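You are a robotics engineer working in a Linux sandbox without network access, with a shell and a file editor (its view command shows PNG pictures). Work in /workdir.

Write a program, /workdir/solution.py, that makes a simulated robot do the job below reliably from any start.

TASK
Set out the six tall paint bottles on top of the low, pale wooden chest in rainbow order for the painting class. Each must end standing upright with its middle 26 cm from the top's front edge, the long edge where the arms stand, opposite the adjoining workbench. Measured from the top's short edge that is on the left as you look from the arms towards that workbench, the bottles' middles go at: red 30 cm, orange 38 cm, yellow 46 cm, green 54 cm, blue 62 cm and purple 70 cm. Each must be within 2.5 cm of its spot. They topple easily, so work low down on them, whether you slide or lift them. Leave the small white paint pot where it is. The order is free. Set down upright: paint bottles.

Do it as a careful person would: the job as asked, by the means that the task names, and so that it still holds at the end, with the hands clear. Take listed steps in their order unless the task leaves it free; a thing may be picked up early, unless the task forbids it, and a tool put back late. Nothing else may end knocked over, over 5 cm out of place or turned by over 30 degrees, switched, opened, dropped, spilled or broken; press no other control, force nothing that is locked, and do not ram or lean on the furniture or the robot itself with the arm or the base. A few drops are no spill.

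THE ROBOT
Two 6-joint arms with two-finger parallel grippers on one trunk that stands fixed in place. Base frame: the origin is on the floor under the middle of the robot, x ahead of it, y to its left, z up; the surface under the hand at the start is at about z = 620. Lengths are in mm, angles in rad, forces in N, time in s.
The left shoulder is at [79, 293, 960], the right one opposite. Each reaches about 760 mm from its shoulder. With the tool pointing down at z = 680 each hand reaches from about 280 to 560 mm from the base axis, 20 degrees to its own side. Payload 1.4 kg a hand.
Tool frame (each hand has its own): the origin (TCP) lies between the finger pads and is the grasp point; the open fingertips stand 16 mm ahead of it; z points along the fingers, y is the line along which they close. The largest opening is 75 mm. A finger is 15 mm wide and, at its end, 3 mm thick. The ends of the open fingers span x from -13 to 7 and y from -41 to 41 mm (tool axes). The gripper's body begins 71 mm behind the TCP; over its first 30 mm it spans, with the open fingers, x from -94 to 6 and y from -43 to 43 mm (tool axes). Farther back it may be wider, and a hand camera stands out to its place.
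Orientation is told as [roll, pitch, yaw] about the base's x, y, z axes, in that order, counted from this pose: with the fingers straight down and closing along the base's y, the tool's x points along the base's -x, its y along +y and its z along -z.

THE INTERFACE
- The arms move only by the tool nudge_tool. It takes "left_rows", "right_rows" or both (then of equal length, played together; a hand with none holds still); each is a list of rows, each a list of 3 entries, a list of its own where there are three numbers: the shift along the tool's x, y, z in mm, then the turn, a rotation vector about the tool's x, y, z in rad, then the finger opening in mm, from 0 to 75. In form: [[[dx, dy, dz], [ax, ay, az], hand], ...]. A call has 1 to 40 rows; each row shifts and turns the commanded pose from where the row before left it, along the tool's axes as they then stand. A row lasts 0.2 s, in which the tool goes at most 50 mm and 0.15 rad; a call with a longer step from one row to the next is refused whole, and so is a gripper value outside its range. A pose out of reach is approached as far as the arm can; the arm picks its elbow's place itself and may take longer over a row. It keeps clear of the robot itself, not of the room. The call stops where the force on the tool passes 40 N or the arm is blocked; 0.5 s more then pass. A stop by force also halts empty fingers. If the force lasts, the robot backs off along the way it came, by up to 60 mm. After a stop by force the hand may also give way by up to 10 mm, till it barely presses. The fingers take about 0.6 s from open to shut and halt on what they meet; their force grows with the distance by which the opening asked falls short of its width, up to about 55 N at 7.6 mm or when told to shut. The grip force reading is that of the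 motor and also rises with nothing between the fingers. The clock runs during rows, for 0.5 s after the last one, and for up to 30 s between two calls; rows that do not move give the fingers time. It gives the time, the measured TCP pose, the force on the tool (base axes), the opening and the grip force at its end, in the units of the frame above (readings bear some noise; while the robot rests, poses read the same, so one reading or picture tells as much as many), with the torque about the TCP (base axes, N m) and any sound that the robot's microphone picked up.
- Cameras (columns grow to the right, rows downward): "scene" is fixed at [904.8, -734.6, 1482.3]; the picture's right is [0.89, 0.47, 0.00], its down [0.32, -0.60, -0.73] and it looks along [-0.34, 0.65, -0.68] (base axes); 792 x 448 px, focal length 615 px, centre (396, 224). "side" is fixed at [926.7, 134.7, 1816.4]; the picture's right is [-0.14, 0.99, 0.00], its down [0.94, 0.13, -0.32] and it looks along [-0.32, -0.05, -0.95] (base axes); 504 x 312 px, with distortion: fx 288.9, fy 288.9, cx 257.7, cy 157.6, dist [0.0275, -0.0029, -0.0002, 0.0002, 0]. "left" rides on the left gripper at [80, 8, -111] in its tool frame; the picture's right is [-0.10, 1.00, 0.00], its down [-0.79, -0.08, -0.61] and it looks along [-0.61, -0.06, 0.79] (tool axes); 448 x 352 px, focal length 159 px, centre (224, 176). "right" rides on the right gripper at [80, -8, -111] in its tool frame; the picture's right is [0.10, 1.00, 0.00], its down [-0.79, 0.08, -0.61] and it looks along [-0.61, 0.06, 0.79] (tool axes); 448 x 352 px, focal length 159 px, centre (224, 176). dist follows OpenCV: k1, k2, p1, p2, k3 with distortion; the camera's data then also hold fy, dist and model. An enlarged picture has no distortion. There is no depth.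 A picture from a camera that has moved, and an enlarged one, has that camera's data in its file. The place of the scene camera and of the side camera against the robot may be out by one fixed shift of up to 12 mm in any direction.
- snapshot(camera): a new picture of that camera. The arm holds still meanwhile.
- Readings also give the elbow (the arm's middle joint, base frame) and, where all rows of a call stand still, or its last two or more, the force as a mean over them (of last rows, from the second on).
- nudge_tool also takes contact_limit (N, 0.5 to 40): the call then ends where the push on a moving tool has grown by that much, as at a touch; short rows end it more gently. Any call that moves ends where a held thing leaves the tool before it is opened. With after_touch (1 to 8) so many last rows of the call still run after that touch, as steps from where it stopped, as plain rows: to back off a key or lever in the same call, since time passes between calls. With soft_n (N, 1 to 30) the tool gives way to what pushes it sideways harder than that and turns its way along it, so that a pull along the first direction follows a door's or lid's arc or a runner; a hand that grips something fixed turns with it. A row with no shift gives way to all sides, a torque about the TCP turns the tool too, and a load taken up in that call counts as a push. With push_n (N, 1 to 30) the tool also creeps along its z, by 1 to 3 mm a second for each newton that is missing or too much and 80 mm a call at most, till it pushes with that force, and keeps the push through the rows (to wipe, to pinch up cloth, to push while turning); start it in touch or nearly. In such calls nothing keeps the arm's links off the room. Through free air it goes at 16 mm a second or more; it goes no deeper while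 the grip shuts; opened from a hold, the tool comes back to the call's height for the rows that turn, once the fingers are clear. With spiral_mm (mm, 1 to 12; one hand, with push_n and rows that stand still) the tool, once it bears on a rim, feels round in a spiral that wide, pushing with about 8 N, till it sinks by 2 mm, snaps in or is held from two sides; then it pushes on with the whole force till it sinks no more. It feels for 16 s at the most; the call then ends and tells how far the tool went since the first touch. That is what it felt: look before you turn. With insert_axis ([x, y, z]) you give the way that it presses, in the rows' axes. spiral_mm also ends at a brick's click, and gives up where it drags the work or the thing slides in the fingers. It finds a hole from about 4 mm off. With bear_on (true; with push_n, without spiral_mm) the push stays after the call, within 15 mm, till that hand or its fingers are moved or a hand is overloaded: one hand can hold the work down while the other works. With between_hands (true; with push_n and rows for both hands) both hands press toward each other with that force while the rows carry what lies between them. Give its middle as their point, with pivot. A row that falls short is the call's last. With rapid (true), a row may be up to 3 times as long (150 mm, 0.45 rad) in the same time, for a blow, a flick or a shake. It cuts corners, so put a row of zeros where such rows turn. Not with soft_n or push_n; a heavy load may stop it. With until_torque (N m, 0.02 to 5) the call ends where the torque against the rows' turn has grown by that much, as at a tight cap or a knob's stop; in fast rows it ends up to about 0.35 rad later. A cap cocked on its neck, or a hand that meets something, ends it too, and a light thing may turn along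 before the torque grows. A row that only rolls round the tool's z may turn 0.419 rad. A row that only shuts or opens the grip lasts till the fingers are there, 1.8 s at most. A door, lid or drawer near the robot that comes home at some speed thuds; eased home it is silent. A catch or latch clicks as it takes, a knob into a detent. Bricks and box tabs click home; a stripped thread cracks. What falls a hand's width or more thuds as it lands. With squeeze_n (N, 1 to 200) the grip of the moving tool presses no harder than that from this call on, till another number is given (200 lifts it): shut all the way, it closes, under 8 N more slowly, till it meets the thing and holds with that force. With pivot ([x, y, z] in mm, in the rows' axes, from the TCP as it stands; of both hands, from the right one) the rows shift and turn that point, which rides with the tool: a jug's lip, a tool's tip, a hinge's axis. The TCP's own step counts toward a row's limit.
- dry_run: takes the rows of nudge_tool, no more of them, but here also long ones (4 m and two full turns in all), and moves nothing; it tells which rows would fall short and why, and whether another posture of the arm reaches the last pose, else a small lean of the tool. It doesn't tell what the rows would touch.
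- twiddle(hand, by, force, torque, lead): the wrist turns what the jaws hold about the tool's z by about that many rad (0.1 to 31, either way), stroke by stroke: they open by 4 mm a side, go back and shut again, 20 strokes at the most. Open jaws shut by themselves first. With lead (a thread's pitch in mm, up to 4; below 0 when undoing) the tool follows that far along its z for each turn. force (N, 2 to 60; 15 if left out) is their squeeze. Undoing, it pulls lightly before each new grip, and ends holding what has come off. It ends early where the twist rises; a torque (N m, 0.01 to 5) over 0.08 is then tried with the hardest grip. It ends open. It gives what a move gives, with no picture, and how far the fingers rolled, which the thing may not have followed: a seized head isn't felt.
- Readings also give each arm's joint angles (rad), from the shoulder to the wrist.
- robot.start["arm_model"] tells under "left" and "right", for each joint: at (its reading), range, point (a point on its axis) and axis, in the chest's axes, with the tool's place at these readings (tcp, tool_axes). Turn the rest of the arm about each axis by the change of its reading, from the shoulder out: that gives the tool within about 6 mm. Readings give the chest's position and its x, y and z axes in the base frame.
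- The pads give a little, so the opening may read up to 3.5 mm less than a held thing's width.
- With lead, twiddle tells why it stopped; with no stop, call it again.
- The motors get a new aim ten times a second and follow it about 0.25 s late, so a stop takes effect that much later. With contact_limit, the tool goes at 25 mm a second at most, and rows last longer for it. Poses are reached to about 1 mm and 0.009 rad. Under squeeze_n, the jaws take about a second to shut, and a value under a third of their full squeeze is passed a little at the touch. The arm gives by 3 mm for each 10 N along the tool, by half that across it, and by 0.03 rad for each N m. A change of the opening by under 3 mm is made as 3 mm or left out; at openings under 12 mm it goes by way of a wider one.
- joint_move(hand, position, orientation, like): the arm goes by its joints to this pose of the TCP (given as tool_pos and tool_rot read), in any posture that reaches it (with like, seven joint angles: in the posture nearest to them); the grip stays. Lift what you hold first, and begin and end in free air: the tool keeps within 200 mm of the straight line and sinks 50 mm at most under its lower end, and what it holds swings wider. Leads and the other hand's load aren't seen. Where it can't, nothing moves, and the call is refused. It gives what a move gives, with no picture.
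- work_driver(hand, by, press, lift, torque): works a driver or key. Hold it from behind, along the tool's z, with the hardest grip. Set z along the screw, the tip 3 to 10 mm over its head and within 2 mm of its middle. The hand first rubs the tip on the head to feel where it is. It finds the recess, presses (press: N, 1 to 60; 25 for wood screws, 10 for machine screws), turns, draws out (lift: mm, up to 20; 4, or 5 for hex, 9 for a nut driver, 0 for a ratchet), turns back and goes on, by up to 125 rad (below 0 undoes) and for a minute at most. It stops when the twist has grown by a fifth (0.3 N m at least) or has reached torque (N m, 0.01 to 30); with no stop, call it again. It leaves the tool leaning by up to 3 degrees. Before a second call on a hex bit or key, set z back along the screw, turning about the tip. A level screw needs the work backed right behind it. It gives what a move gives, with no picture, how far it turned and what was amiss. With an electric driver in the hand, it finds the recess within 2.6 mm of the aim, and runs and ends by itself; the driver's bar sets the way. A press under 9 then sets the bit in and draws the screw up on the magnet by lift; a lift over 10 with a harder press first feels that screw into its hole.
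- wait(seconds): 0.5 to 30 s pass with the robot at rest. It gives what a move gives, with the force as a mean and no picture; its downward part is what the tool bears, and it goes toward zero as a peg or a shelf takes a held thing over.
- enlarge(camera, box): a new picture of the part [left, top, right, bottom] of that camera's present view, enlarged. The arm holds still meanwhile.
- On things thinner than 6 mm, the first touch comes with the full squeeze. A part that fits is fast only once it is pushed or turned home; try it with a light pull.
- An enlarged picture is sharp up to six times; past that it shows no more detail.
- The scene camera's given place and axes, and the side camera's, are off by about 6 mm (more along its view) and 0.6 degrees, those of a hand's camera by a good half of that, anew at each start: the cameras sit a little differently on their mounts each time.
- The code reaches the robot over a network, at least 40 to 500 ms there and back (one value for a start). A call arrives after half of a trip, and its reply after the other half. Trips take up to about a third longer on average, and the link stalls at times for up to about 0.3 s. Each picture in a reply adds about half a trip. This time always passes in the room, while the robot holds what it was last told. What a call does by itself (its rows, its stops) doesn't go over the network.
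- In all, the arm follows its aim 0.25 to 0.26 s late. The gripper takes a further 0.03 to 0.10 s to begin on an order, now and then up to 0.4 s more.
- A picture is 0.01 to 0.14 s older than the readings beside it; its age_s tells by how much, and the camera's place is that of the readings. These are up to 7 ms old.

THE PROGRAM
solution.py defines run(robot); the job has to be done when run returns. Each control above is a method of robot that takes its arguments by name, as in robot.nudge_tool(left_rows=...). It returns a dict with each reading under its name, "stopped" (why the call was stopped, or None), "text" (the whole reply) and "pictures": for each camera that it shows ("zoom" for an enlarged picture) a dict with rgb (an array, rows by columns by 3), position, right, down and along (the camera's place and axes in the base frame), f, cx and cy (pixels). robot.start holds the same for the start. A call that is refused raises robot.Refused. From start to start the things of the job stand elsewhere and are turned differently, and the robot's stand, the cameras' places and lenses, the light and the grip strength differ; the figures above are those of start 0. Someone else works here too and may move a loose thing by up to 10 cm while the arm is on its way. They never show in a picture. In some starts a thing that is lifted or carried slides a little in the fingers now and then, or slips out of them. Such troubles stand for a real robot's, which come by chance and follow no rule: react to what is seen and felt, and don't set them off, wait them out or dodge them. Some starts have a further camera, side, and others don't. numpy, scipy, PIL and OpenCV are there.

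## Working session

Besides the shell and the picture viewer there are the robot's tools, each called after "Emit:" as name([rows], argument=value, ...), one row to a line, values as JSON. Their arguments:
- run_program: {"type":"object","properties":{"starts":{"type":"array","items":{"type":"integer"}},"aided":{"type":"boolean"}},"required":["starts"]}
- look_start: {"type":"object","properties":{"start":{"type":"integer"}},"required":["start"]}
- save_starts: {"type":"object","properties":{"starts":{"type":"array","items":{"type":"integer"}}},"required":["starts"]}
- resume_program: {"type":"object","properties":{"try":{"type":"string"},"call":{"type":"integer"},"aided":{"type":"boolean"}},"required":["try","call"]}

Start 0 reads:
t: 0.0
left_tool_pos: [352.0, 179.1, 870.6]
left_tool_rot: [0.005, -0.004, -0.003]
left_contact_force: [-0.6, 0.2, 1.0]
left_torque: [0.03, 0.0, -0.01]
left_grip_width: 74.9
left_grip_force: 0.1
left_joint angles: [0.349, 0.396, 0.0, 1.789, 0.953, 1.576, 0.346]
left_elbow: [174.9, 258.0, 1204.1]
right_tool_pos: [373.0, -128.4, 880.3]
right_tool_rot: [0.007, -0.001, 0.0]
right_contact_force: [0.4, 0.0, 0.0]
right_torque: [0.03, -0.01, 0.02]
right_grip_width: 74.9
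right_grip_force: 0.1
right_joint angles: [0.447, 0.525, 0.0, 1.559, 1.054, 1.566, 0.447]
right_elbow: [197.0, -234.1, 1187.9]
chest position: [0.1, -0.1, 959.9]
chest axes: [[1.0, -0.0004, 0.0], [0.0004, 1.0, 0.0], [0.0, 0.0, 1.0]]
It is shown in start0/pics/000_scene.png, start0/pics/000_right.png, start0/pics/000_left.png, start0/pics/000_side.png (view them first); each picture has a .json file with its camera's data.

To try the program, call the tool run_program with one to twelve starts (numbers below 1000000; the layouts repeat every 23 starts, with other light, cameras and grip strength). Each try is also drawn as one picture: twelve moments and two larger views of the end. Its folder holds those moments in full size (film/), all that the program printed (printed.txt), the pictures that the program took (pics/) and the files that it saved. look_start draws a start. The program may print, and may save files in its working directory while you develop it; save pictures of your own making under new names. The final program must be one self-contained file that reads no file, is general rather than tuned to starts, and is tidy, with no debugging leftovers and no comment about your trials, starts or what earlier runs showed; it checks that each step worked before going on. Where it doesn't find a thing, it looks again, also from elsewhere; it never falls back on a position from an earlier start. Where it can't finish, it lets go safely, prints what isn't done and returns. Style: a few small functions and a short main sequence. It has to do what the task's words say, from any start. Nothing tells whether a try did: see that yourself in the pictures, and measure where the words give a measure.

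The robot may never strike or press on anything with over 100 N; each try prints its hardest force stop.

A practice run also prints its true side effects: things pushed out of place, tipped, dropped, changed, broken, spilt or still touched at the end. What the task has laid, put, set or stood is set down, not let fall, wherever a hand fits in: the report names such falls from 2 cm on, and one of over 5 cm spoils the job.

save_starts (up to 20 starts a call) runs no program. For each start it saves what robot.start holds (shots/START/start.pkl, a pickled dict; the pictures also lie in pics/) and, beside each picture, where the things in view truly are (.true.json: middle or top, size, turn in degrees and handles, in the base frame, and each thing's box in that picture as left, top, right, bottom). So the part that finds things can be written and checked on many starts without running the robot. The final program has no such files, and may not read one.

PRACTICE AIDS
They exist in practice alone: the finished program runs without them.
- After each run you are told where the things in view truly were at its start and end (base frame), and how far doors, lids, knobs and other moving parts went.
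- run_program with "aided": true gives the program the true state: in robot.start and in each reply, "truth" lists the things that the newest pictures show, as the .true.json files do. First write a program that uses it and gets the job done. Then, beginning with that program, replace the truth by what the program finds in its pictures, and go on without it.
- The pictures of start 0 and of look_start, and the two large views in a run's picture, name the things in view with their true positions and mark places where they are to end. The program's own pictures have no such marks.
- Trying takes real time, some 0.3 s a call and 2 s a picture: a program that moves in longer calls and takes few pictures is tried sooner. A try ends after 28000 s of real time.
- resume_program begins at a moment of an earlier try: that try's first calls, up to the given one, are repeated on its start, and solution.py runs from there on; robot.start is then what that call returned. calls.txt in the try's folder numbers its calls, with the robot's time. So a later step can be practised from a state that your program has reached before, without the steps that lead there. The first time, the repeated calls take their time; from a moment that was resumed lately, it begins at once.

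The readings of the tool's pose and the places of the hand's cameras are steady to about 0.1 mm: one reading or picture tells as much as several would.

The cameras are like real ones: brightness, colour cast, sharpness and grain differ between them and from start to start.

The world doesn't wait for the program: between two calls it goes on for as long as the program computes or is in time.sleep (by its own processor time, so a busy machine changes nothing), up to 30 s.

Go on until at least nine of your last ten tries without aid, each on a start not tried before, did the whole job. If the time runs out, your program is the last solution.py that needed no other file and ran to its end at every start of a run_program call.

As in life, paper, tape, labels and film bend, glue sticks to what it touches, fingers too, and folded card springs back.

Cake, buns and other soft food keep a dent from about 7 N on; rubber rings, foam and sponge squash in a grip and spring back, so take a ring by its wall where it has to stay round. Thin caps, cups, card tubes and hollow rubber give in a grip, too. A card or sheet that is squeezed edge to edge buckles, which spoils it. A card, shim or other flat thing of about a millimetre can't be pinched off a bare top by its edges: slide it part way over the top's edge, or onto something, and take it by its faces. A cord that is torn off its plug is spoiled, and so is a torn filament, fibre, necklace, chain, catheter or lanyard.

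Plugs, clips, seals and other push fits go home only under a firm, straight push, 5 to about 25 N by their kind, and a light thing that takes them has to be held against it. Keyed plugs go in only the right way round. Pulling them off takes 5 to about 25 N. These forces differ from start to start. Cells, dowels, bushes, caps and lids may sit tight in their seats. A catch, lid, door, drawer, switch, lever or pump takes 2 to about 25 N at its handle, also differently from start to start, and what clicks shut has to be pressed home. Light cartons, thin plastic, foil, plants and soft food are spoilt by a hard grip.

```bash
cd /workdir; ls -laR . | head -50; for f in start0/pics/*.json; do echo $f; cat $f; echo; done; nproc; python3 -V
```

```text
.:
total 16
drwxr-xr-x  4 agent agent 4096 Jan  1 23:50 .
drwxr-xr-x 22 root  root  4096 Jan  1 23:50 ..
drwxr-xr-x  2 agent agent 4096 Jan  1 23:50 pics
drwxr-xr-x  3 agent agent 4096 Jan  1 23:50 start0

./pics:
total 8
drwxr-xr-x 2 agent agent 4096 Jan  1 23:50 .
drwxr-xr-x 4 agent agent 4096 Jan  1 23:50 ..

./start0:
total 12
drwxr-xr-x 3 agent agent 4096 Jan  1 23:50 .
drwxr-xr-x 4 agent agent 4096 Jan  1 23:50 ..
drwxr-xr-x 2 agent agent 4096 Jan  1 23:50 pics

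./start0/pics:
total 1216
drwxr-xr-x 2 agent agent   4096 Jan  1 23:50 .
drwxr-xr-x 3 agent agent   4096 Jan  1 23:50 ..
-rw-r--r-- 1 agent agent    194 Jan  1  1970 000_left.json
-rw-r--r-- 1 agent agent 256697 Jan  1  1970 000_left.png
-rw-r--r-- 1 agent agent    194 Jan  1  1970 000_right.json
-rw-r--r-- 1 agent agent 240733 Jan  1  1970 000_right.png
-rw-r--r-- 1 agent agent    196 Jan  1  1970 000_scene.json
-rw-r--r-- 1 agent agent 466591 Jan  1  1970 000_scene.png
-rw-r--r-- 1 agent agent    273 Jan  1  1970 000_side.json
-rw-r--r-- 1 agent agent 253217 Jan  1  1970 000_side.png
start0/pics/000_left.json
{"position": [271.9, 185.5, 981.7], "right": [0.0996, 0.995, 0.006], "down": [0.7843, -0.0822, 0.6149], "along": [0.6123, -0.0566, -0.7886], "f": 158.6, "cx": 224.0, "cy": 176.0, "age_s": 0.022}
start0/pics/000_right.json
{"position": [292.5, -138.2, 989.7], "right": [-0.0989, 0.995, 0.0069], "down": [0.7857, 0.0738, 0.6142], "along": [0.6106, 0.0662, -0.7892], "f": 158.6, "cx": 224.0, "cy": 176.0, "age_s": 0.02}
start0/pics/000_scene.json
{"position": [904.8, -734.6, 1482.3], "right": [0.8851, 0.4654, 0.0], "down": [0.3157, -0.6004, -0.7347], "along": [-0.3419, 0.6503, -0.6784], "f": 615.4, "cx": 396.0, "cy": 224.0, "age_s": 0.024}
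start0/pics/000_side.json
{"position": [926.7, 134.7, 1816.4], "right": [-0.1406, 0.9901, 0.0], "down": [0.937, 0.1331, -0.323], "along": [-0.3198, -0.0454, -0.9464], "f": 288.9, "cx": 257.7, "cy": 157.6, "fy": 288.9, "dist": [0.0275, -0.0029, -0.0002, 0.0002, 0], "model": "radial", "age_s": 0.025}
2
Python 3.13.15
```

View /workdir/start0/pics/000_scene.png

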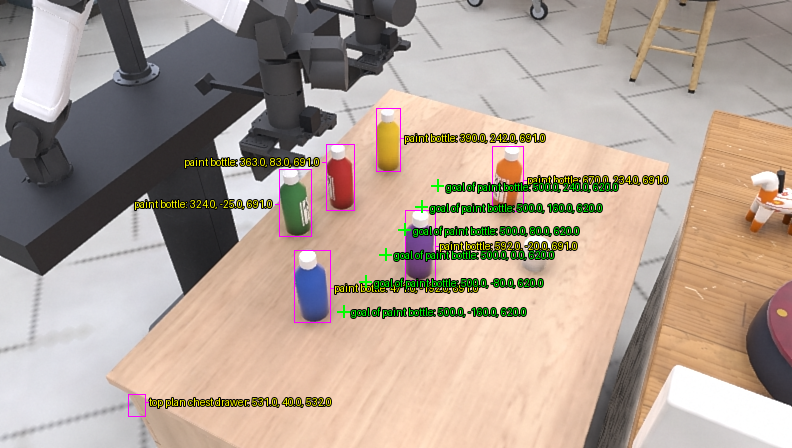

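View /workdir/start0/pics/000_side.png

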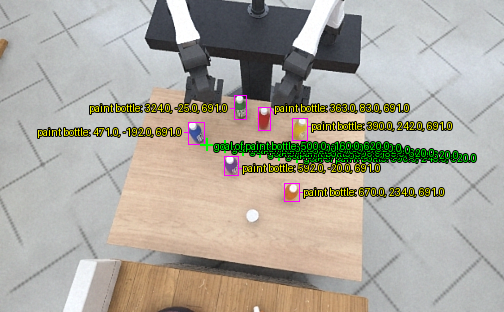

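View /workdir/start0/pics/000_left.png

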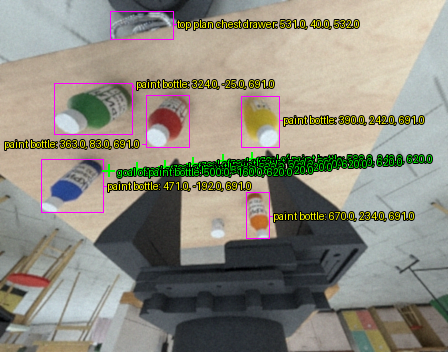

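View /workdir/start0/pics/000_right.png

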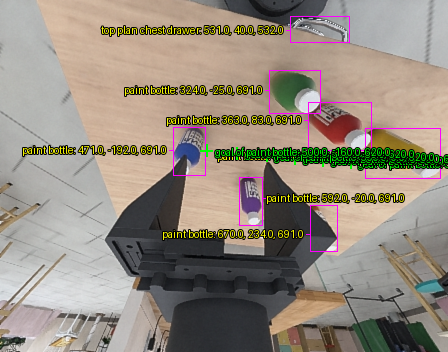

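Emit:
save_starts(starts=[0,1,2,3,4,5,6,7,8,9,10,11,12,13,14,15,16,17,18,19])

```text
shots/0: start.pkl, pics/000_scene.true.json, pics/000_right.true.json, pics/000_left.true.json, pics/000_side.true.json
shots/1: start.pkl, pics/000_scene.true.json, pics/000_right.true.json, pics/000_left.true.json, pics/000_side.true.json
shots/2: start.pkl, pics/000_scene.true.json, pics/000_right.true.json, pics/000_left.true.json, pics/000_side.true.json
shots/3: start.pkl, pics/000_scene.true.json, pics/000_right.true.json, pics/000_left.true.json, pics/000_side.true.json
shots/4: start.pkl, pics/000_scene.true.json, pics/000_right.true.json, pics/000_left.true.json, pics/000_side.true.json
shots/5: start.pkl, pics/000_scene.true.json, pics/000_right.true.json, pics/000_left.true.json, pics/000_side.true.json
shots/6: start.pkl, pics/000_scene.true.json, pics/000_right.true.json, pics/000_left.true.json, pics/000_side.true.json
shots/7: start.pkl, pics/000_scene.true.json, pics/000_right.true.json, pics/000_left.true.json, pics/000_side.true.json
shots/8: start.pkl, pics/000_scene.true.json, pics/000_right.true.json, pics/000_left.true.json, pics/000_side.true.json
shots/9: start.pkl, pics/000_scene.true.json, pics/000_right.true.json, pics/000_left.true.json, pics/000_side.true.json
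shots/10: start.pkl, pics/000_scene.true.json, pics/000_right.true.json, pics/000_left.true.json, pics/000_side.true.json
shots/11: start.pkl, pics/000_scene.true.json, pics/000_right.true.json, pics/000_left.true.json, pics/000_side.true.json
shots/12: start.pkl, pics/000_scene.true.json, pics/000_right.true.json, pics/000_left.true.json, pics/000_side.true.json
shots/13: start.pkl, pics/000_scene.true.json, pics/000_right.true.json, pics/000_left.true.json, pics/000_side.true.json
shots/14: start.pkl, pics/000_scene.true.json, pics/000_right.true.json, pics/000_left.true.json, pics/000_side.true.json
shots/15: start.pkl, pics/000_scene.true.json, pics/000_right.true.json, pics/000_left.true.json, pics/000_side.true.json
shots/16: start.pkl, pics/000_scene.true.json, pics/000_right.true.json, pics/000_left.true.json, pics/000_side.true.json
shots/17: start.pkl, pics/000_scene.true.json, pics/000_right.true.json, pics/000_left.true.json, pics/000_side.true.json
shots/18: start.pkl, pics/000_scene.true.json, pics/000_right.true.json, pics/000_left.true.json, pics/000_side.true.json
shots/19: start.pkl, pics/000_scene.true.json, pics/000_right.true.json, pics/000_left.true.json, pics/000_side.true.json
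```

```bash
cd /workdir; ls shots/0 shots/0/pics; cat shots/0/pics/000_scene.true.json; echo; cat shots/0/pics/000_side.true.json; echo; python3 -c "
import pickle
s=pickle.load(open('shots/0/start.pkl','rb'))
for k,v in s.items():
    if k=='pictures':
        for c,p in v.items(): print(c,{a:(b if a!='rgb' else b.shape) for a,b in p.items()})
    else: print(k,':',v)
"
```

```text
shots/0:
pics
start.pkl

shots/0/pics:
000_left.json
000_left.png
000_left.true.json
000_right.json
000_right.png
000_right.true.json
000_scene.json
000_scene.png
000_scene.true.json
000_side.json
000_side.png
000_side.true.json
{"time_s": 0.0, "things": [{"name": "paint bottle", "centre": [363.0, 83.0, 691.0], "size": [52.0, 52.0, 142.0], "yaw": -101.0, "tilt": 0, "foot_top_z": [620.0, 762.0], "box": [326, 144, 354, 210]}, {"name": "plan chest top", "top": [600.0, 40.0, 620.0], "size": [988.0, 708.0], "yaw": -90.0}, {"name": "paint bottle", "centre": [670.0, 234.0, 691.0], "size": [52.0, 52.0, 142.0], "yaw": -79.0, "tilt": 0, "foot_top_z": [620.0, 762.0], "box": [492, 146, 523, 211]}, {"name": "paint bottle", "centre": [390.0, 242.0, 691.0], "size": [52.0, 52.0, 142.0], "yaw": -165.0, "tilt": 0, "foot_top_z": [620.0, 762.0], "box": [376, 108, 400, 171]}, {"name": "paint bottle", "centre": [324.0, -25.0, 691.0], "size": [52.0, 52.0, 142.0], "yaw": 161.0, "tilt": 0, "foot_top_z": [620.0, 762.0], "box": [279, 169, 311, 236]}, {"name": "paint bottle", "centre": [471.0, -192.0, 691.0], "size": [52.0, 52.0, 142.0], "yaw": -146.0, "tilt": 0, "foot_top_z": [620.0, 762.0], "box": [294, 250, 330, 322]}, {"name": "paint bottle", "centre": [592.0, -20.0, 691.0], "size": [52.0, 52.0, 142.0], "yaw": -151.0, "tilt": 0, "foot_top_z": [620.0, 762.0], "box": [405, 210, 435, 280]}, {"name": "top plan chest drawer",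 "centre": [531.0, 40.0, 532.0], "handles": [[212.0, 40.0, 545.0]], "moves": "slides", "axis": [-1.0, 0.0, 0.0], "now": 0.0, "shut_open": [0.0, 613.0], "box": [128, 394, 145, 416]}]}
{"time_s": 0.0, "things": [{"name": "paint bottle", "centre": [363.0, 83.0, 691.0], "size": [52.0, 52.0, 142.0], "yaw": -101.0, "tilt": 0, "foot_top_z": [620.0, 762.0], "box": [258, 107, 270, 130]}, {"name": "plan chest top", "top": [600.0, 40.0, 620.0], "size": [988.0, 708.0], "yaw": -90.0}, {"name": "paint bottle", "centre": [670.0, 234.0, 691.0], "size": [52.0, 52.0, 142.0], "yaw": -79.0, "tilt": 0, "foot_top_z": [620.0, 762.0], "box": [284, 183, 299, 201]}, {"name": "paint bottle", "centre": [390.0, 242.0, 691.0], "size": [52.0, 52.0, 142.0], "yaw": -165.0, "tilt": 0, "foot_top_z": [620.0, 762.0], "box": [292, 118, 307, 140]}, {"name": "paint bottle", "centre": [324.0, -25.0, 691.0], "size": [52.0, 52.0, 142.0], "yaw": 161.0, "tilt": 0, "foot_top_z": [620.0, 762.0], "box": [234, 95, 246, 119]}, {"name": "paint bottle", "centre": [471.0, -192.0, 691.0], "size": [52.0, 52.0, 142.0], "yaw": -146.0, "tilt": 0, "foot_top_z": [620.0, 762.0], "box": [188, 122, 204, 144]}, {"name": "paint bottle", "centre": [592.0, -20.0, 691.0], "size": [52.0, 52.0, 142.0], "yaw": -151.0, "tilt": 0, "foot_top_z": [620.0, 762.0], "box": [224, 156, 238, 175]}, {"name": "top plan chest drawer", "centre": [531.0, 40.0, 532.0], "handles": [[212.0, 40.0, 545.0]], "moves": "slides", "axis": [-1.0, 0.0, 0.0], "now": 0.0, "shut_open": [0.0, 613.0]}]}
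stopped : None
text : t: 0.0
left_tool_pos: [352.0, 179.1, 870.6]
left_tool_rot: [0.005, -0.004, -0.003]
left_contact_force: [-0.6, 0.2, 1.0]
left_torque: [0.03, 0.0, -0.01]
left_grip_width: 74.9
left_grip_force: 0.1
left_joint angles: [0.349, 0.396, 0.0, 1.789, 0.953, 1.576, 0.346]
left_elbow: [174.9, 258.0, 1204.1]
right_tool_pos: [373.0, -128.4, 880.3]
right_tool_rot: [0.007, -0.001, 0.0]
right_contact_force: [0.4, 0.0, 0.0]
right_torque: [0.03, -0.01, 0.02]
right_grip_width: 74.9
right_grip_force: 0.1
right_joint angles: [0.447, 0.525, 0.0, 1.559, 1.054, 1.566, 0.447]
right_elbow: [197.0, -234.1, 1187.9]
chest position: [0.1, -0.1, 959.9]
chest axes: [[1.0, -0.0004, 0.0], [0.0004, 1.0, 0.0], [0.0, 0.0, 1.0]]
t : 0.0
left_tool_pos : [352.0, 179.1, 870.6]
left_tool_rot : [0.005, -0.004, -0.003]
left_contact_force : [-0.6, 0.2, 1.0]
left_torque : [0.03, 0.0, -0.01]
left_grip_width : 74.9
left_grip_force : 0.1
left_joint angles : [0.349, 0.396, 0.0, 1.789, 0.953, 1.576, 0.346]
left_elbow : [174.9, 258.0, 1204.1]
right_tool_pos : [373.0, -128.4, 880.3]
right_tool_rot : [0.007, -0.001, 0.0]
right_contact_force : [0.4, 0.0, 0.0]
right_torque : [0.03, -0.01, 0.02]
right_grip_width : 74.9
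right_grip_force : 0.1
right_joint angles : [0.447, 0.525, 0.0, 1.559, 1.054, 1.566, 0.447]
right_elbow : [197.0, -234.1, 1187.9]
chest position : [0.1, -0.1, 959.9]
chest axes : [[1.0, -0.0004, 0.0], [0.0004, 1.0, 0.0], [0.0, 0.0, 1.0]]
scene {'position': array([ 904.8, -734.6, 1482.3]), 'right': array([0.8851, 0.4654, 0.    ]), 'down': array([ 0.3157, -0.6004, -0.7347]), 'along': array([-0.3419,  0.6503, -0.6784]), 'f': 615.4, 'cx': 396.0, 'cy': 224.0, 'age_s': 0.024, 'rgb': (448, 792, 3)}
right {'position': array([ 292.5, -138.2,  989.7]), 'right': array([-0.0989,  0.995 ,  0.0069]), 'down': array([0.7857, 0.0738, 0.6142]), 'along': array([ 0.6106,  0.0662, -0.7892]), 'f': 158.6, 'cx': 224.0, 'cy': 176.0, 'age_s': 0.02, 'rgb': (352, 448, 3)}
left {'position': array([271.9, 185.5, 981.7]), 'right': array([0.0996, 0.995 , 0.006 ]), 'down': array([ 0.7843, -0.0822,  0.6149]), 'along': array([ 0.6123, -0.0566, -0.7886]), 'f': 158.6, 'cx': 224.0, 'cy': 176.0, 'age_s': 0.022, 'rgb': (352, 448, 3)}
side {'position': array([ 926.7,  134.7, 1816.4]), 'right': array([-0.1406,  0.9901,  0.    ]), 'down': array([ 0.937 ,  0.1331, -0.323 ]), 'along': array([-0.3198, -0.0454, -0.9464]), 'f': 288.9, 'cx': 257.7, 'cy': 157.6, 'fy': 288.9, 'dist': array([ 0.0275, -0.0029, -0.0002,  0.0002,  0.    ]), 'model': 'radial', 'age_s': 0.025, 'rgb': (312, 504, 3)}
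arm_model : {'left': {'at': [0.34854, 0.39619, 0.0, 1.78949, 0.95365, 1.5769, 0.34505], 'range': [[-2.58309, 3.01942], [-1.53589, 2.05949], [0.0, 0.0], [0.03491, 3.05433], [-1.53589, 1.53589], [0.03491, 3.10669], [-2.05949, 2.05949]], 'point': [[60.0, 300.0, -40.9], [78.8, 293.1, 0.0], [78.8, 293.1, 0.0], [174.6, 258.3, 243.5], [395.2, 178.2, 151.2], [432.5, 164.6, 77.3], [395.5, 178.3, 41.9]], 'axis': [[0.0, 0.0, -1.0], [0.3415, 0.9399, 0.0], [0.0, 0.0, 0.0], [0.3415, 0.9399, 0.0], [0.3415, 0.9399, 0.0], [0.9399, -0.3415, 0.0023], [-0.0042, -0.0049, 1.0]], 'slides': [False, False, False, False, False, False, False], 'tcp': [352.0, 179.1, -89.3], 'tool_axes': [[-1.0, 0.0035, -0.0042], [0.0035, 1.0, 0.0049], [0.0042, 0.0049, -1.0]]}, 'right': {'at': [0.44611, 0.52465, 0.0, 1.5584, 1.05366, 1.56573, 0.44593], 'range': [[-2.58309, 3.01942], [-1.53589, 2.05949], [0.0, 0.0], [0.03491, 3.05433], [-1.53589, 1.53589], [0.03491, 3.10669], [-2.05949, 2.05949]], 'point': [[60.0, -300.0, -40.9], [78.0, -291.3, 0.0], [78.0, -291.3, 0.0], [197.3, -234.3, 228.5], [416.5, -129.4, 160.7], [452.5, -112.3, 86.9], [416.9, -129.1, 51.4]], 'axis': [[0.0, 0.0, 1.0], [-0.4315, 0.9021, 0.0], [0.0, 0.0, 0.0], [-0.4315, 0.9021, 0.0], [-0.4315, 0.9021, 0.0], [-0.9021, -0.4315, -0.0048], [0.0021, 0.0066, -1.0]], 'slides': [False, False, False, False, False, False, False], 'tcp': [373.2, -128.2, -79.7], 'tool_axes': [[-1.0, -0.0002, -0.0021], [-0.0002, 1.0, 0.0066], [0.0021, 0.0066, -1.0]]}}
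```

Emit:
save_starts(starts=[20,21,22,23,24,25,26,27,28,29,30,31,32,33,34,35,36,37,38,39])

```text
shots/20: start.pkl, pics/000_scene.true.json, pics/000_right.true.json, pics/000_left.true.json, pics/000_side.true.json
shots/21: start.pkl, pics/000_scene.true.json, pics/000_right.true.json, pics/000_left.true.json, pics/000_side.true.json
shots/22: start.pkl, pics/000_scene.true.json, pics/000_right.true.json, pics/000_left.true.json, pics/000_side.true.json
shots/23: start.pkl, pics/000_scene.true.json, pics/000_right.true.json, pics/000_left.true.json, pics/000_side.true.json
shots/24: start.pkl, pics/000_scene.true.json, pics/000_right.true.json, pics/000_left.true.json, pics/000_side.true.json
shots/25: start.pkl, pics/000_scene.true.json, pics/000_right.true.json, pics/000_left.true.json, pics/000_side.true.json
shots/26: start.pkl, pics/000_scene.true.json, pics/000_right.true.json, pics/000_left.true.json, pics/000_side.true.json
shots/27: start.pkl, pics/000_scene.true.json, pics/000_right.true.json, pics/000_left.true.json, pics/000_side.true.json
shots/28: start.pkl, pics/000_scene.true.json, pics/000_right.true.json, pics/000_left.true.json, pics/000_side.true.json
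shots/29: start.pkl, pics/000_scene.true.json, pics/000_right.true.json, pics/000_left.true.json, pics/000_side.true.json
shots/30: start.pkl, pics/000_scene.true.json, pics/000_right.true.json, pics/000_left.true.json, pics/000_side.true.json
shots/31: start.pkl, pics/000_scene.true.json, pics/000_right.true.json, pics/000_left.true.json, pics/000_side.true.json
shots/32: start.pkl, pics/000_scene.true.json, pics/000_right.true.json, pics/000_left.true.json, pics/000_side.true.json
shots/33: start.pkl, pics/000_scene.true.json, pics/000_right.true.json, pics/000_left.true.json, pics/000_side.true.json
shots/34: start.pkl, pics/000_scene.true.json, pics/000_right.true.json, pics/000_left.true.json, pics/000_side.true.json
shots/35: start.pkl, pics/000_scene.true.json, pics/000_right.true.json, pics/000_left.true.json, pics/000_side.true.json
shots/36: start.pkl, pics/000_scene.true.json, pics/000_right.true.json, pics/000_left.true.json, pics/000_side.true.json
shots/37: start.pkl, pics/000_scene.true.json, pics/000_right.true.json, pics/000_left.true.json, pics/000_side.true.json
shots/38: start.pkl, pics/000_scene.true.json, pics/000_right.true.json, pics/000_left.true.json, pics/000_side.true.json
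shots/39: start.pkl, pics/000_scene.true.json, pics/000_right.true.json, pics/000_left.true.json, pics/000_side.true.json
```

```bash
cd /workdir; cat > summ.py <<'E'
import json,pickle,glob,numpy as np,cv2
for i in range(40):
    s=pickle.load(open(f'shots/{i}/start.pkl','rb'))
    t=json.load(open(f'shots/{i}/pics/000_scene.true.json'))['things']
    top=[x for x in t if x['name']=='plan chest top']
    print(i, list(s['pictures']), 'L',s['left_tool_pos'],'R',s['right_tool_pos'], 'top',top[0]['top'] if top else None,top[0]['size'] if top else None,top[0]['yaw'] if top else None)
    print('    ',[(x['name'][6:9],int(x['centre'][0]),int(x['centre'][1]),x.get('size')) if x.get('size')!=[52,52,142] else (int(x['centre'][0]),int(x['centre'][1])) for x in t if 'centre' in x and 'drawer' not in x['name']])
    p=s['pictures']['scene']; print('    ',p['position'],p['along'],p['f'],p['rgb'].shape, s['chest position'])
E
python3 summ.py
python3 - <<'E'
import pickle,numpy as np,cv2
for k in range(4):
    ims=[]
    for i in range(k*6,k*6+6):
        s=pickle.load(open(f'/workdir/shots/{i}/start.pkl','rb'))
        im=s['pictures']['scene']['rgb'].copy()
        im=cv2.resize(im,(792,448))
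        cv2.putText(im,str(i),(5,25),0,0.9,(255,0,0),2)
        ims.append(im)
    m=np.vstack([np.hstack(ims[j:j+2]) for j in range(0,6,2)])
    cv2.imwrite(f'/workdir/m{k}.png',m[:,:,::-1])
E
```

```text
0 ['scene', 'right', 'left', 'side'] L [352.0, 179.1, 870.6] R [373.0, -128.4, 880.3] top [600.0, 40.0, 620.0] [988.0, 708.0] -90.0
     [(363, 83), (670, 234), (390, 242), (324, -25), (471, -192), (592, -20)]
     [ 904.8 -734.6 1482.3] [-0.3419  0.6503 -0.6784] 615.4 (448, 792, 3) [0.1, -0.1, 959.9]
1 ['scene', 'right', 'left', 'side'] L [401.9, 164.9, 878.6] R [346.6, -186.9, 935.9] top [600.0, -60.0, 620.0] [988.0, 708.0] -90.0
     [(342, 156), (626, 200), (325, 243), (388, -79), (424, -222), (597, 88)]
     [ 798.4 -840.6 1529.7] [-0.2554  0.6572 -0.7092] 570.0 (448, 792, 3) [0.0, 0.0, 960.1]
2 ['scene', 'right', 'left', 'side'] L [327.9, 70.6, 899.0] R [315.9, -236.5, 894.9] top [600.0, -10.0, 620.0] [988.0, 708.0] -90.0
     [(398, -143), (583, -58), (415, -24), (405, -272), (369, -456), (554, -271)]
     [1187.   191.8 1655.5] [-0.4983 -0.142  -0.8553] 412.2 (448, 792, 3) [0.0, -0.0, 959.9]
3 ['scene', 'right', 'left', 'side'] L [393.1, 203.3, 871.2] R [378.5, -110.3, 854.5] top [600.0, -10.0, 620.0] [988.0, 708.0] -90.0
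     [(287, 192), (641, 305), (376, 328), (365, 155), (365, -59), (602, -35), ('pot', 780, 183, [48.0, 48.0, 52.0])]
     [1026.8 -421.4 1695.4] [-0.4832  0.4332 -0.7608] 615.4 (448, 792, 3) [-0.1, -0.1, 960.2]
4 ['scene', 'right', 'left', 'side'] L [345.1, 194.7, 939.9] R [367.7, -138.9, 897.6] top [650.0, 40.0, 620.0] [988.0, 708.0] -90.0
     [(497, 135), (684, 159), (472, 270), (362, 34), (397, -140), (698, -78)]
     [1069.9 -466.1 1643.1] [-0.4428  0.475  -0.7605] 615.4 (448, 792, 3) [0.2, 0.1, 959.8]
5 ['scene', 'right', 'left', 'side'] L [329.2, 42.1, 850.9] R [336.7, -205.8, 845.3] top [600.0, -60.0, 620.0] [988.0, 708.0] -90.0
     [(465, -50), (698, -34), (413, 50), (310, -237), (447, -416), (589, -347)]
     [1391.7  340.7 1360.5] [-0.7012 -0.2727 -0.6587] 447.9 (448, 792, 3) [0.0, -0.2, 960.1]
6 ['scene', 'right', 'left', 'side'] L [321.6, 92.9, 944.4] R [390.0, -166.3, 889.4] top [600.0, -60.0, 620.0] [988.0, 708.0] -90.0
     [(510, 37), (620, 100), (418, 180), (313, 7), (308, -178), (621, -59)]
     [ 788.2  598.8 1652. ] [-0.174  -0.4542 -0.8737] 409.0 (448, 792, 3) [0.1, 0.2, 960.1]
7 ['scene', 'right', 'left', 'side'] L [355.4, 172.6, 908.7] R [430.9, -254.2, 845.5] top [600.0, -10.0, 620.0] [988.0, 708.0] -90.0
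     [(436, 0), (685, 150), (353, 216), (487, -158), (346, -283), (638, -185), ('pot', 780, -86, [48.0, 48.0, 52.0])]
     [1388.2  798.2 1643.9] [-0.5523 -0.4791 -0.6822] 515.0 (448, 792, 3) [-0.0, -0.2, 960.2]
8 ['scene', 'right', 'left', 'side'] L [406.1, 271.0, 892.1] R [371.5, -129.6, 868.0] top [600.0, -10.0, 620.0] [988.0, 708.0] -90.0
     [(328, 148), (568, 247), (402, 302), (271, -20), (377, -200), (617, 41)]
     [1351.4   -4.9 1527.6] [-0.7866 -0.0287 -0.6168] 615.4 (448, 792, 3) [-0.0, 0.0, 959.9]
9 ['scene', 'right', 'left', 'side'] L [372.8, 131.7, 887.4] R [355.5, -173.6, 893.2] top [600.0, -10.0, 620.0] [988.0, 708.0] -90.0
     [(376, 85), (669, 226), (341, 177), (435, -77), (443, -253), (737, -119)]
     [1111.8 -740.9 1379.2] [-0.5283  0.6464 -0.5505] 615.4 (448, 792, 3) [0.1, -0.2, 960.0]
10 ['scene', 'right', 'left', 'side'] L [352.8, 275.7, 844.1] R [379.7, -104.3, 891.9] top [600.0, 40.0, 620.0] [988.0, 708.0] -90.0
     [(378, 208), (741, 282), (444, 422), (408, 77), (383, -3), (703, 121)]
     [  872.9 -1047.3  1685.6] [-0.2371  0.712  -0.6609] 615.4 (448, 792, 3) [-0.0, 0.1, 960.0]
11 ['scene', 'right', 'left', 'side'] L [313.8, 114.0, 944.1] R [411.7, -224.8, 902.3] top [600.0, 40.0, 620.0] [988.0, 708.0] -90.0
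     [(304, 2), (556, 109), (284, 128), (355, -193), (443, -361), (572, -166)]
     [1221.1  657.9 1393. ] [-0.5474 -0.447  -0.7075] 394.0 (448, 792, 3) [0.0, 0.0, 959.9]
12 ['scene', 'right', 'left', 'side'] L [320.9, 95.1, 949.8] R [345.9, -189.2, 893.7] top [600.0, -60.0, 620.0] [988.0, 708.0] -90.0
     [(437, 69), (598, 169), (333, 204), (421, -36), (283, -207), (582, -10)]
     [1065.2 -782.7 1442.5] [-0.4833  0.6329 -0.6049] 615.4 (448, 792, 3) [-0.1, -0.0, 960.1]
13 ['scene', 'right', 'left', 'side'] L [369.9, 139.3, 939.4] R [354.6, -174.3, 906.4] top [600.0, -10.0, 620.0] [988.0, 708.0] -90.0
     [(310, -28), (677, 58), (428, 144), (367, -189), (493, -255), (692, -193)]
     [ 804.5  901.4 1369. ] [-0.2397 -0.7016 -0.671 ] 422.5 (448, 792, 3) [-0.0, 0.1, 959.9]
14 ['scene', 'right', 'left', 'side'] L [412.7, 232.7, 875.1] R [324.4, -72.6, 938.0] top [600.0, -10.0, 620.0] [988.0, 708.0] -90.0
     [(275, 191), (500, 271), (308, 346), (402, 7), (427, -104), (585, -74), ('pot', 780, 138, [48.0, 48.0, 52.0])]
     [1214.1 -668.5 1357.7] [-0.7311  0.4846 -0.4803] 615.4 (448, 792, 3) [-0.1, -0.0, 960.2]
15 ['scene', 'right', 'left', 'side'] L [370.3, 130.0, 851.8] R [360.5, -155.2, 950.2] top [600.0, -10.0, 620.0] [988.0, 708.0] -90.0
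     [(372, 115), (666, 203), (309, 218), (428, -14), (423, -200), (591, -161), ('pot', 733, -10, [48.0, 48.0, 52.0])]
     [ 656.9  926.  1356.2] [-0.0937 -0.757  -0.6467] 467.6 (448, 792, 3) [-0.1, 0.0, 960.0]
16 ['scene', 'right', 'left', 'side'] L [326.9, 70.0, 869.2] R [353.0, -175.2, 938.6] top [600.0, 40.0, 620.0] [988.0, 708.0] -90.0
     [(313, -76), (617, -52), (414, -46), (456, -212), (325, -333), (671, -314)]
     [1538.7  668.9 1627.8] [-0.6131 -0.4267 -0.6649] 516.4 (448, 792, 3) [0.0, 0.0, 959.9]
17 ['scene', 'right', 'left', 'side'] L [379.1, 194.3, 947.5] R [362.5, -153.3, 893.0] top [600.0, -10.0, 620.0] [988.0, 708.0] -90.0
     [(434, 216), (646, 319), (370, 363), (402, 15), (322, -132), (635, 59)]
     [1069.5 -750.5 1412.6] [-0.4899  0.6483 -0.5828] 615.4 (448, 792, 3) [0.1, -0.1, 960.0]
18 ['scene', 'right', 'left', 'side'] L [352.3, 180.1, 933.3] R [362.5, -158.4, 901.6] top [600.0, 40.0, 620.0] [988.0, 708.0] -90.0
     [(362, 3), (589, 202), (318, 147), (317, -142), (455, -265), (552, -211)]
     [1411.1  425.7 1336.3] [-0.7395 -0.2374 -0.6299] 455.4 (448, 792, 3) [-0.3, -0.1, 960.0]
19 ['scene', 'right', 'left', 'side'] L [347.3, 188.9, 904.6] R [370.7, -134.1, 863.7] top [600.0, -10.0, 620.0] [988.0, 708.0] -90.0
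     [(454, 2), (726, 140), (421, 123), (386, -102), (493, -209), (641, -70)]
     [ 791.2 -720.9 1569.4] [-0.2327  0.5791 -0.7813] 615.4 (448, 792, 3) [-0.0, 0.1, 960.0]
20 ['scene', 'right', 'left', 'side'] L [393.3, 210.7, 911.9] R [344.4, -190.4, 927.2] top [600.0, -10.0, 620.0] [988.0, 708.0] -90.0
     [(485, 92), (683, 111), (340, 198), (462, -126), (491, -274), (629, 13)]
     [1132.8 -556.3 1531.7] [-0.5456  0.5154 -0.6608] 615.4 (448, 792, 3) [-0.0, 0.1, 960.2]
21 ['scene', 'right', 'left', 'side'] L [329.1, 60.7, 928.6] R [350.2, -184.1, 890.2] top [600.0, -10.0, 620.0] [988.0, 708.0] -90.0
     [(409, -75), (716, 55), (403, 74), (406, -178), (441, -349), (696, -273)]
     [ 976.4  731.  1468.3] [-0.3451 -0.5562 -0.756 ] 369.7 (448, 792, 3) [0.0, 0.1, 960.0]
22 ['scene', 'right', 'left', 'side'] L [327.9, 56.3, 925.1] R [328.9, -217.8, 917.3] top [650.0, -10.0, 620.0] [988.0, 708.0] -90.0
     [(540, -147), (731, -86), (457, -34), (390, -295), (455, -383), (704, -242)]
     [1241.9  702.7 1314.3] [-0.5348 -0.549  -0.6424] 388.8 (448, 792, 3) [-0.0, 0.0, 960.0]
23 ['scene', 'right', 'left', 'side'] L [369.7, 223.0, 858.5] R [325.9, -68.6, 872.8] top [600.0, 40.0, 620.0] [988.0, 708.0] -90.0
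     [(363, 83), (670, 234), (390, 242), (324, -25), (471, -192), (592, -20)]
     [ 914.8 -666.1 1547.1] [-0.3443  0.5983 -0.7235] 615.4 (448, 792, 3) [-0.1, 0.0, 959.9]
24 ['scene', 'right', 'left', 'side'] L [374.7, 126.7, 882.8] R [371.2, -131.3, 913.3] top [600.0, -60.0, 620.0] [988.0, 708.0] -90.0
     [(342, 156), (626, 200), (325, 243), (388, -79), (424, -222), (597, 88)]
     [ 896.3 -759.6 1566.7] [-0.3382  0.6076 -0.7187] 615.4 (448, 792, 3) [-0.1, -0.0, 960.0]
25 ['scene', 'right', 'left', 'side'] L [331.5, 39.7, 918.4] R [333.6, -209.4, 950.6] top [600.0, -10.0, 620.0] [988.0, 708.0] -90.0
     [(398, -143), (583, -58), (415, -24), (405, -272), (369, -456), (554, -271)]
     [1399.1  394.8 1344. ] [-0.7151 -0.287  -0.6374] 431.3 (448, 792, 3) [-0.1, -0.1, 960.0]
26 ['scene', 'right', 'left', 'side'] L [344.7, 194.8, 873.9] R [373.7, -126.5, 888.8] top [600.0, -10.0, 620.0] [988.0, 708.0] -90.0
     [(287, 192), (641, 305), (376, 328), (365, 155), (365, -59), (602, -35)]
     [1101.5 -607.2 1997.8] [-0.4076  0.4498 -0.7947] 615.4 (448, 792, 3) [-0.1, 0.1, 960.0]
27 ['scene', 'right', 'left', 'side'] L [399.7, 255.1, 882.7] R [316.4, -100.8, 937.9] top [650.0, 40.0, 620.0] [988.0, 708.0] -90.0
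     [(497, 135), (684, 159), (472, 270), (362, 34), (397, -140), (698, -78)]
     [ 958.1 -824.3 1900.4] [-0.2487  0.5483 -0.7985] 615.4 (448, 792, 3) [-0.1, -0.2, 959.9]
28 ['scene', 'right', 'left', 'side'] L [323.9, 78.5, 932.4] R [424.4, -269.1, 879.3] top [600.0, -60.0, 620.0] [988.0, 708.0] -90.0
     [(465, -50), (698, -34), (413, 50), (310, -237), (447, -416), (589, -347), ('pot', 780, -171, [48.0, 48.0, 52.0])]
     [1224.5  850.8 2243.9] [-0.3558 -0.4192 -0.8352] 612.8 (448, 792, 3) [0.1, 0.0, 959.7]
29 ['scene', 'right', 'left', 'side'] L [436.3, 209.6, 856.6] R [417.5, -231.9, 903.9] top None None None
     [(510, 37), (620, 100), (418, 180), (313, 7), (308, -178), (621, -59), ('pot', 780, 26, [48.0, 48.0, 52.0])]
     [1356.6   72.7 1507.6] [-0.7947 -0.1513 -0.5878] 615.4 (448, 792, 3) [0.0, 0.1, 960.0]
30 ['scene', 'right', 'left', 'side'] L [364.3, 152.2, 863.5] R [358.2, -168.0, 864.4] top [600.0, -10.0, 620.0] [988.0, 708.0] -90.0
     [(436, 0), (685, 150), (353, 216), (487, -158), (346, -283), (638, -185)]
     [  977.1 -1052.7  1704.4] [-0.3093  0.6705 -0.6744] 615.4 (448, 792, 3) [0.0, 0.0, 960.1]
31 ['scene', 'right', 'left', 'side'] L [358.1, 167.9, 944.3] R [380.0, -103.3, 861.0] top [600.0, -10.0, 620.0] [988.0, 708.0] -90.0
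     [(328, 148), (568, 247), (402, 302), (271, -20), (377, -200), (617, 41)]
     [1433.3  -22.4 1422.7] [-0.8457 -0.0163 -0.5334] 615.4 (448, 792, 3) [0.1, -0.0, 959.9]
32 ['scene', 'right', 'left', 'side'] L [365.4, 150.6, 914.6] R [398.5, -182.4, 891.6] top [600.0, -10.0, 620.0] [988.0, 708.0] -90.0
     [(376, 85), (669, 226), (341, 177), (435, -77), (443, -253), (737, -119)]
     [1007.4 -563.9 1616.6] [-0.427   0.5037 -0.751 ] 615.4 (448, 792, 3) [-0.1, -0.2, 960.0]
33 ['scene', 'right', 'left', 'side'] L [343.4, 199.2, 904.9] R [322.1, -82.2, 940.9] top [600.0, 40.0, 620.0] [988.0, 708.0] -90.0
     [(378, 208), (741, 282), (444, 422), (408, 77), (383, -3), (703, 121)]
     [ 778.9 -842.1 1397.5] [-0.2511  0.739  -0.6252] 610.2 (448, 792, 3) [0.1, 0.2, 959.9]
34 ['scene', 'right', 'left', 'side'] L [372.6, 130.3, 914.8] R [346.0, -188.4, 874.7] top [600.0, 40.0, 620.0] [988.0, 708.0] -90.0
     [(304, 2), (556, 109), (284, 128), (355, -193), (443, -361), (572, -166)]
     [1145.  -287.4 1651. ] [-0.5771  0.3625 -0.7318] 615.4 (448, 792, 3) [0.0, -0.2, 960.0]
35 ['scene', 'right', 'left', 'side'] L [361.0, 163.0, 905.6] R [313.9, -112.3, 945.0] top [600.0, -60.0, 620.0] [988.0, 708.0] -90.0
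     [(437, 69), (598, 169), (333, 204), (421, -36), (283, -207), (582, -10)]
     [  376.8 -1017.7  1376.8] [ 0.076   0.7714 -0.6318] 497.0 (448, 792, 3) [0.1, 0.2, 960.0]
36 ['scene', 'right', 'left', 'side'] L [321.9, 90.6, 913.7] R [352.9, -178.0, 902.3] top [600.0, -10.0, 620.0] [988.0, 708.0] -90.0
     [(310, -28), (677, 58), (428, 144), (367, -189), (493, -255), (692, -193)]
     [ 894.9  870.4 1363.7] [-0.3281 -0.6553 -0.6804] 406.3 (448, 792, 3) [0.1, -0.1, 960.0]
37 ['scene', 'right', 'left', 'side'] L [349.4, 184.6, 908.5] R [382.5, -92.4, 860.0] top [600.0, -10.0, 620.0] [988.0, 708.0] -90.0
     [(275, 191), (500, 271), (308, 346), (402, 7), (427, -104), (585, -74)]
     [ 634.4  743.9 1620.6] [-0.1536 -0.5144 -0.8437] 414.0 (448, 792, 3) [-0.1, -0.1, 959.8]
38 ['scene', 'right', 'left', 'side'] L [367.6, 137.3, 924.6] R [363.2, -148.9, 918.1] top [600.0, -10.0, 620.0] [988.0, 708.0] -90.0
     [(372, 115), (666, 203), (309, 218), (428, -14), (423, -200), (591, -161)]
     [ 868.2  943.4 1832.1] [-0.2509 -0.5263 -0.8125] 547.8 (448, 792, 3) [0.1, -0.0, 960.2]
39 ['scene', 'right', 'left', 'side'] L [386.7, 78.7, 844.5] R [327.3, -220.1, 929.5] top [600.0, 40.0, 620.0] [988.0, 708.0] -90.0
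     [(313, -76), (617, -52), (414, -46), (456, -212), (325, -333), (671, -314)]
     [1327.7  307.5 1504.5] [-0.7349 -0.3395 -0.587 ] 615.4 (448, 792, 3) [0.0, 0.0, 959.9]
```

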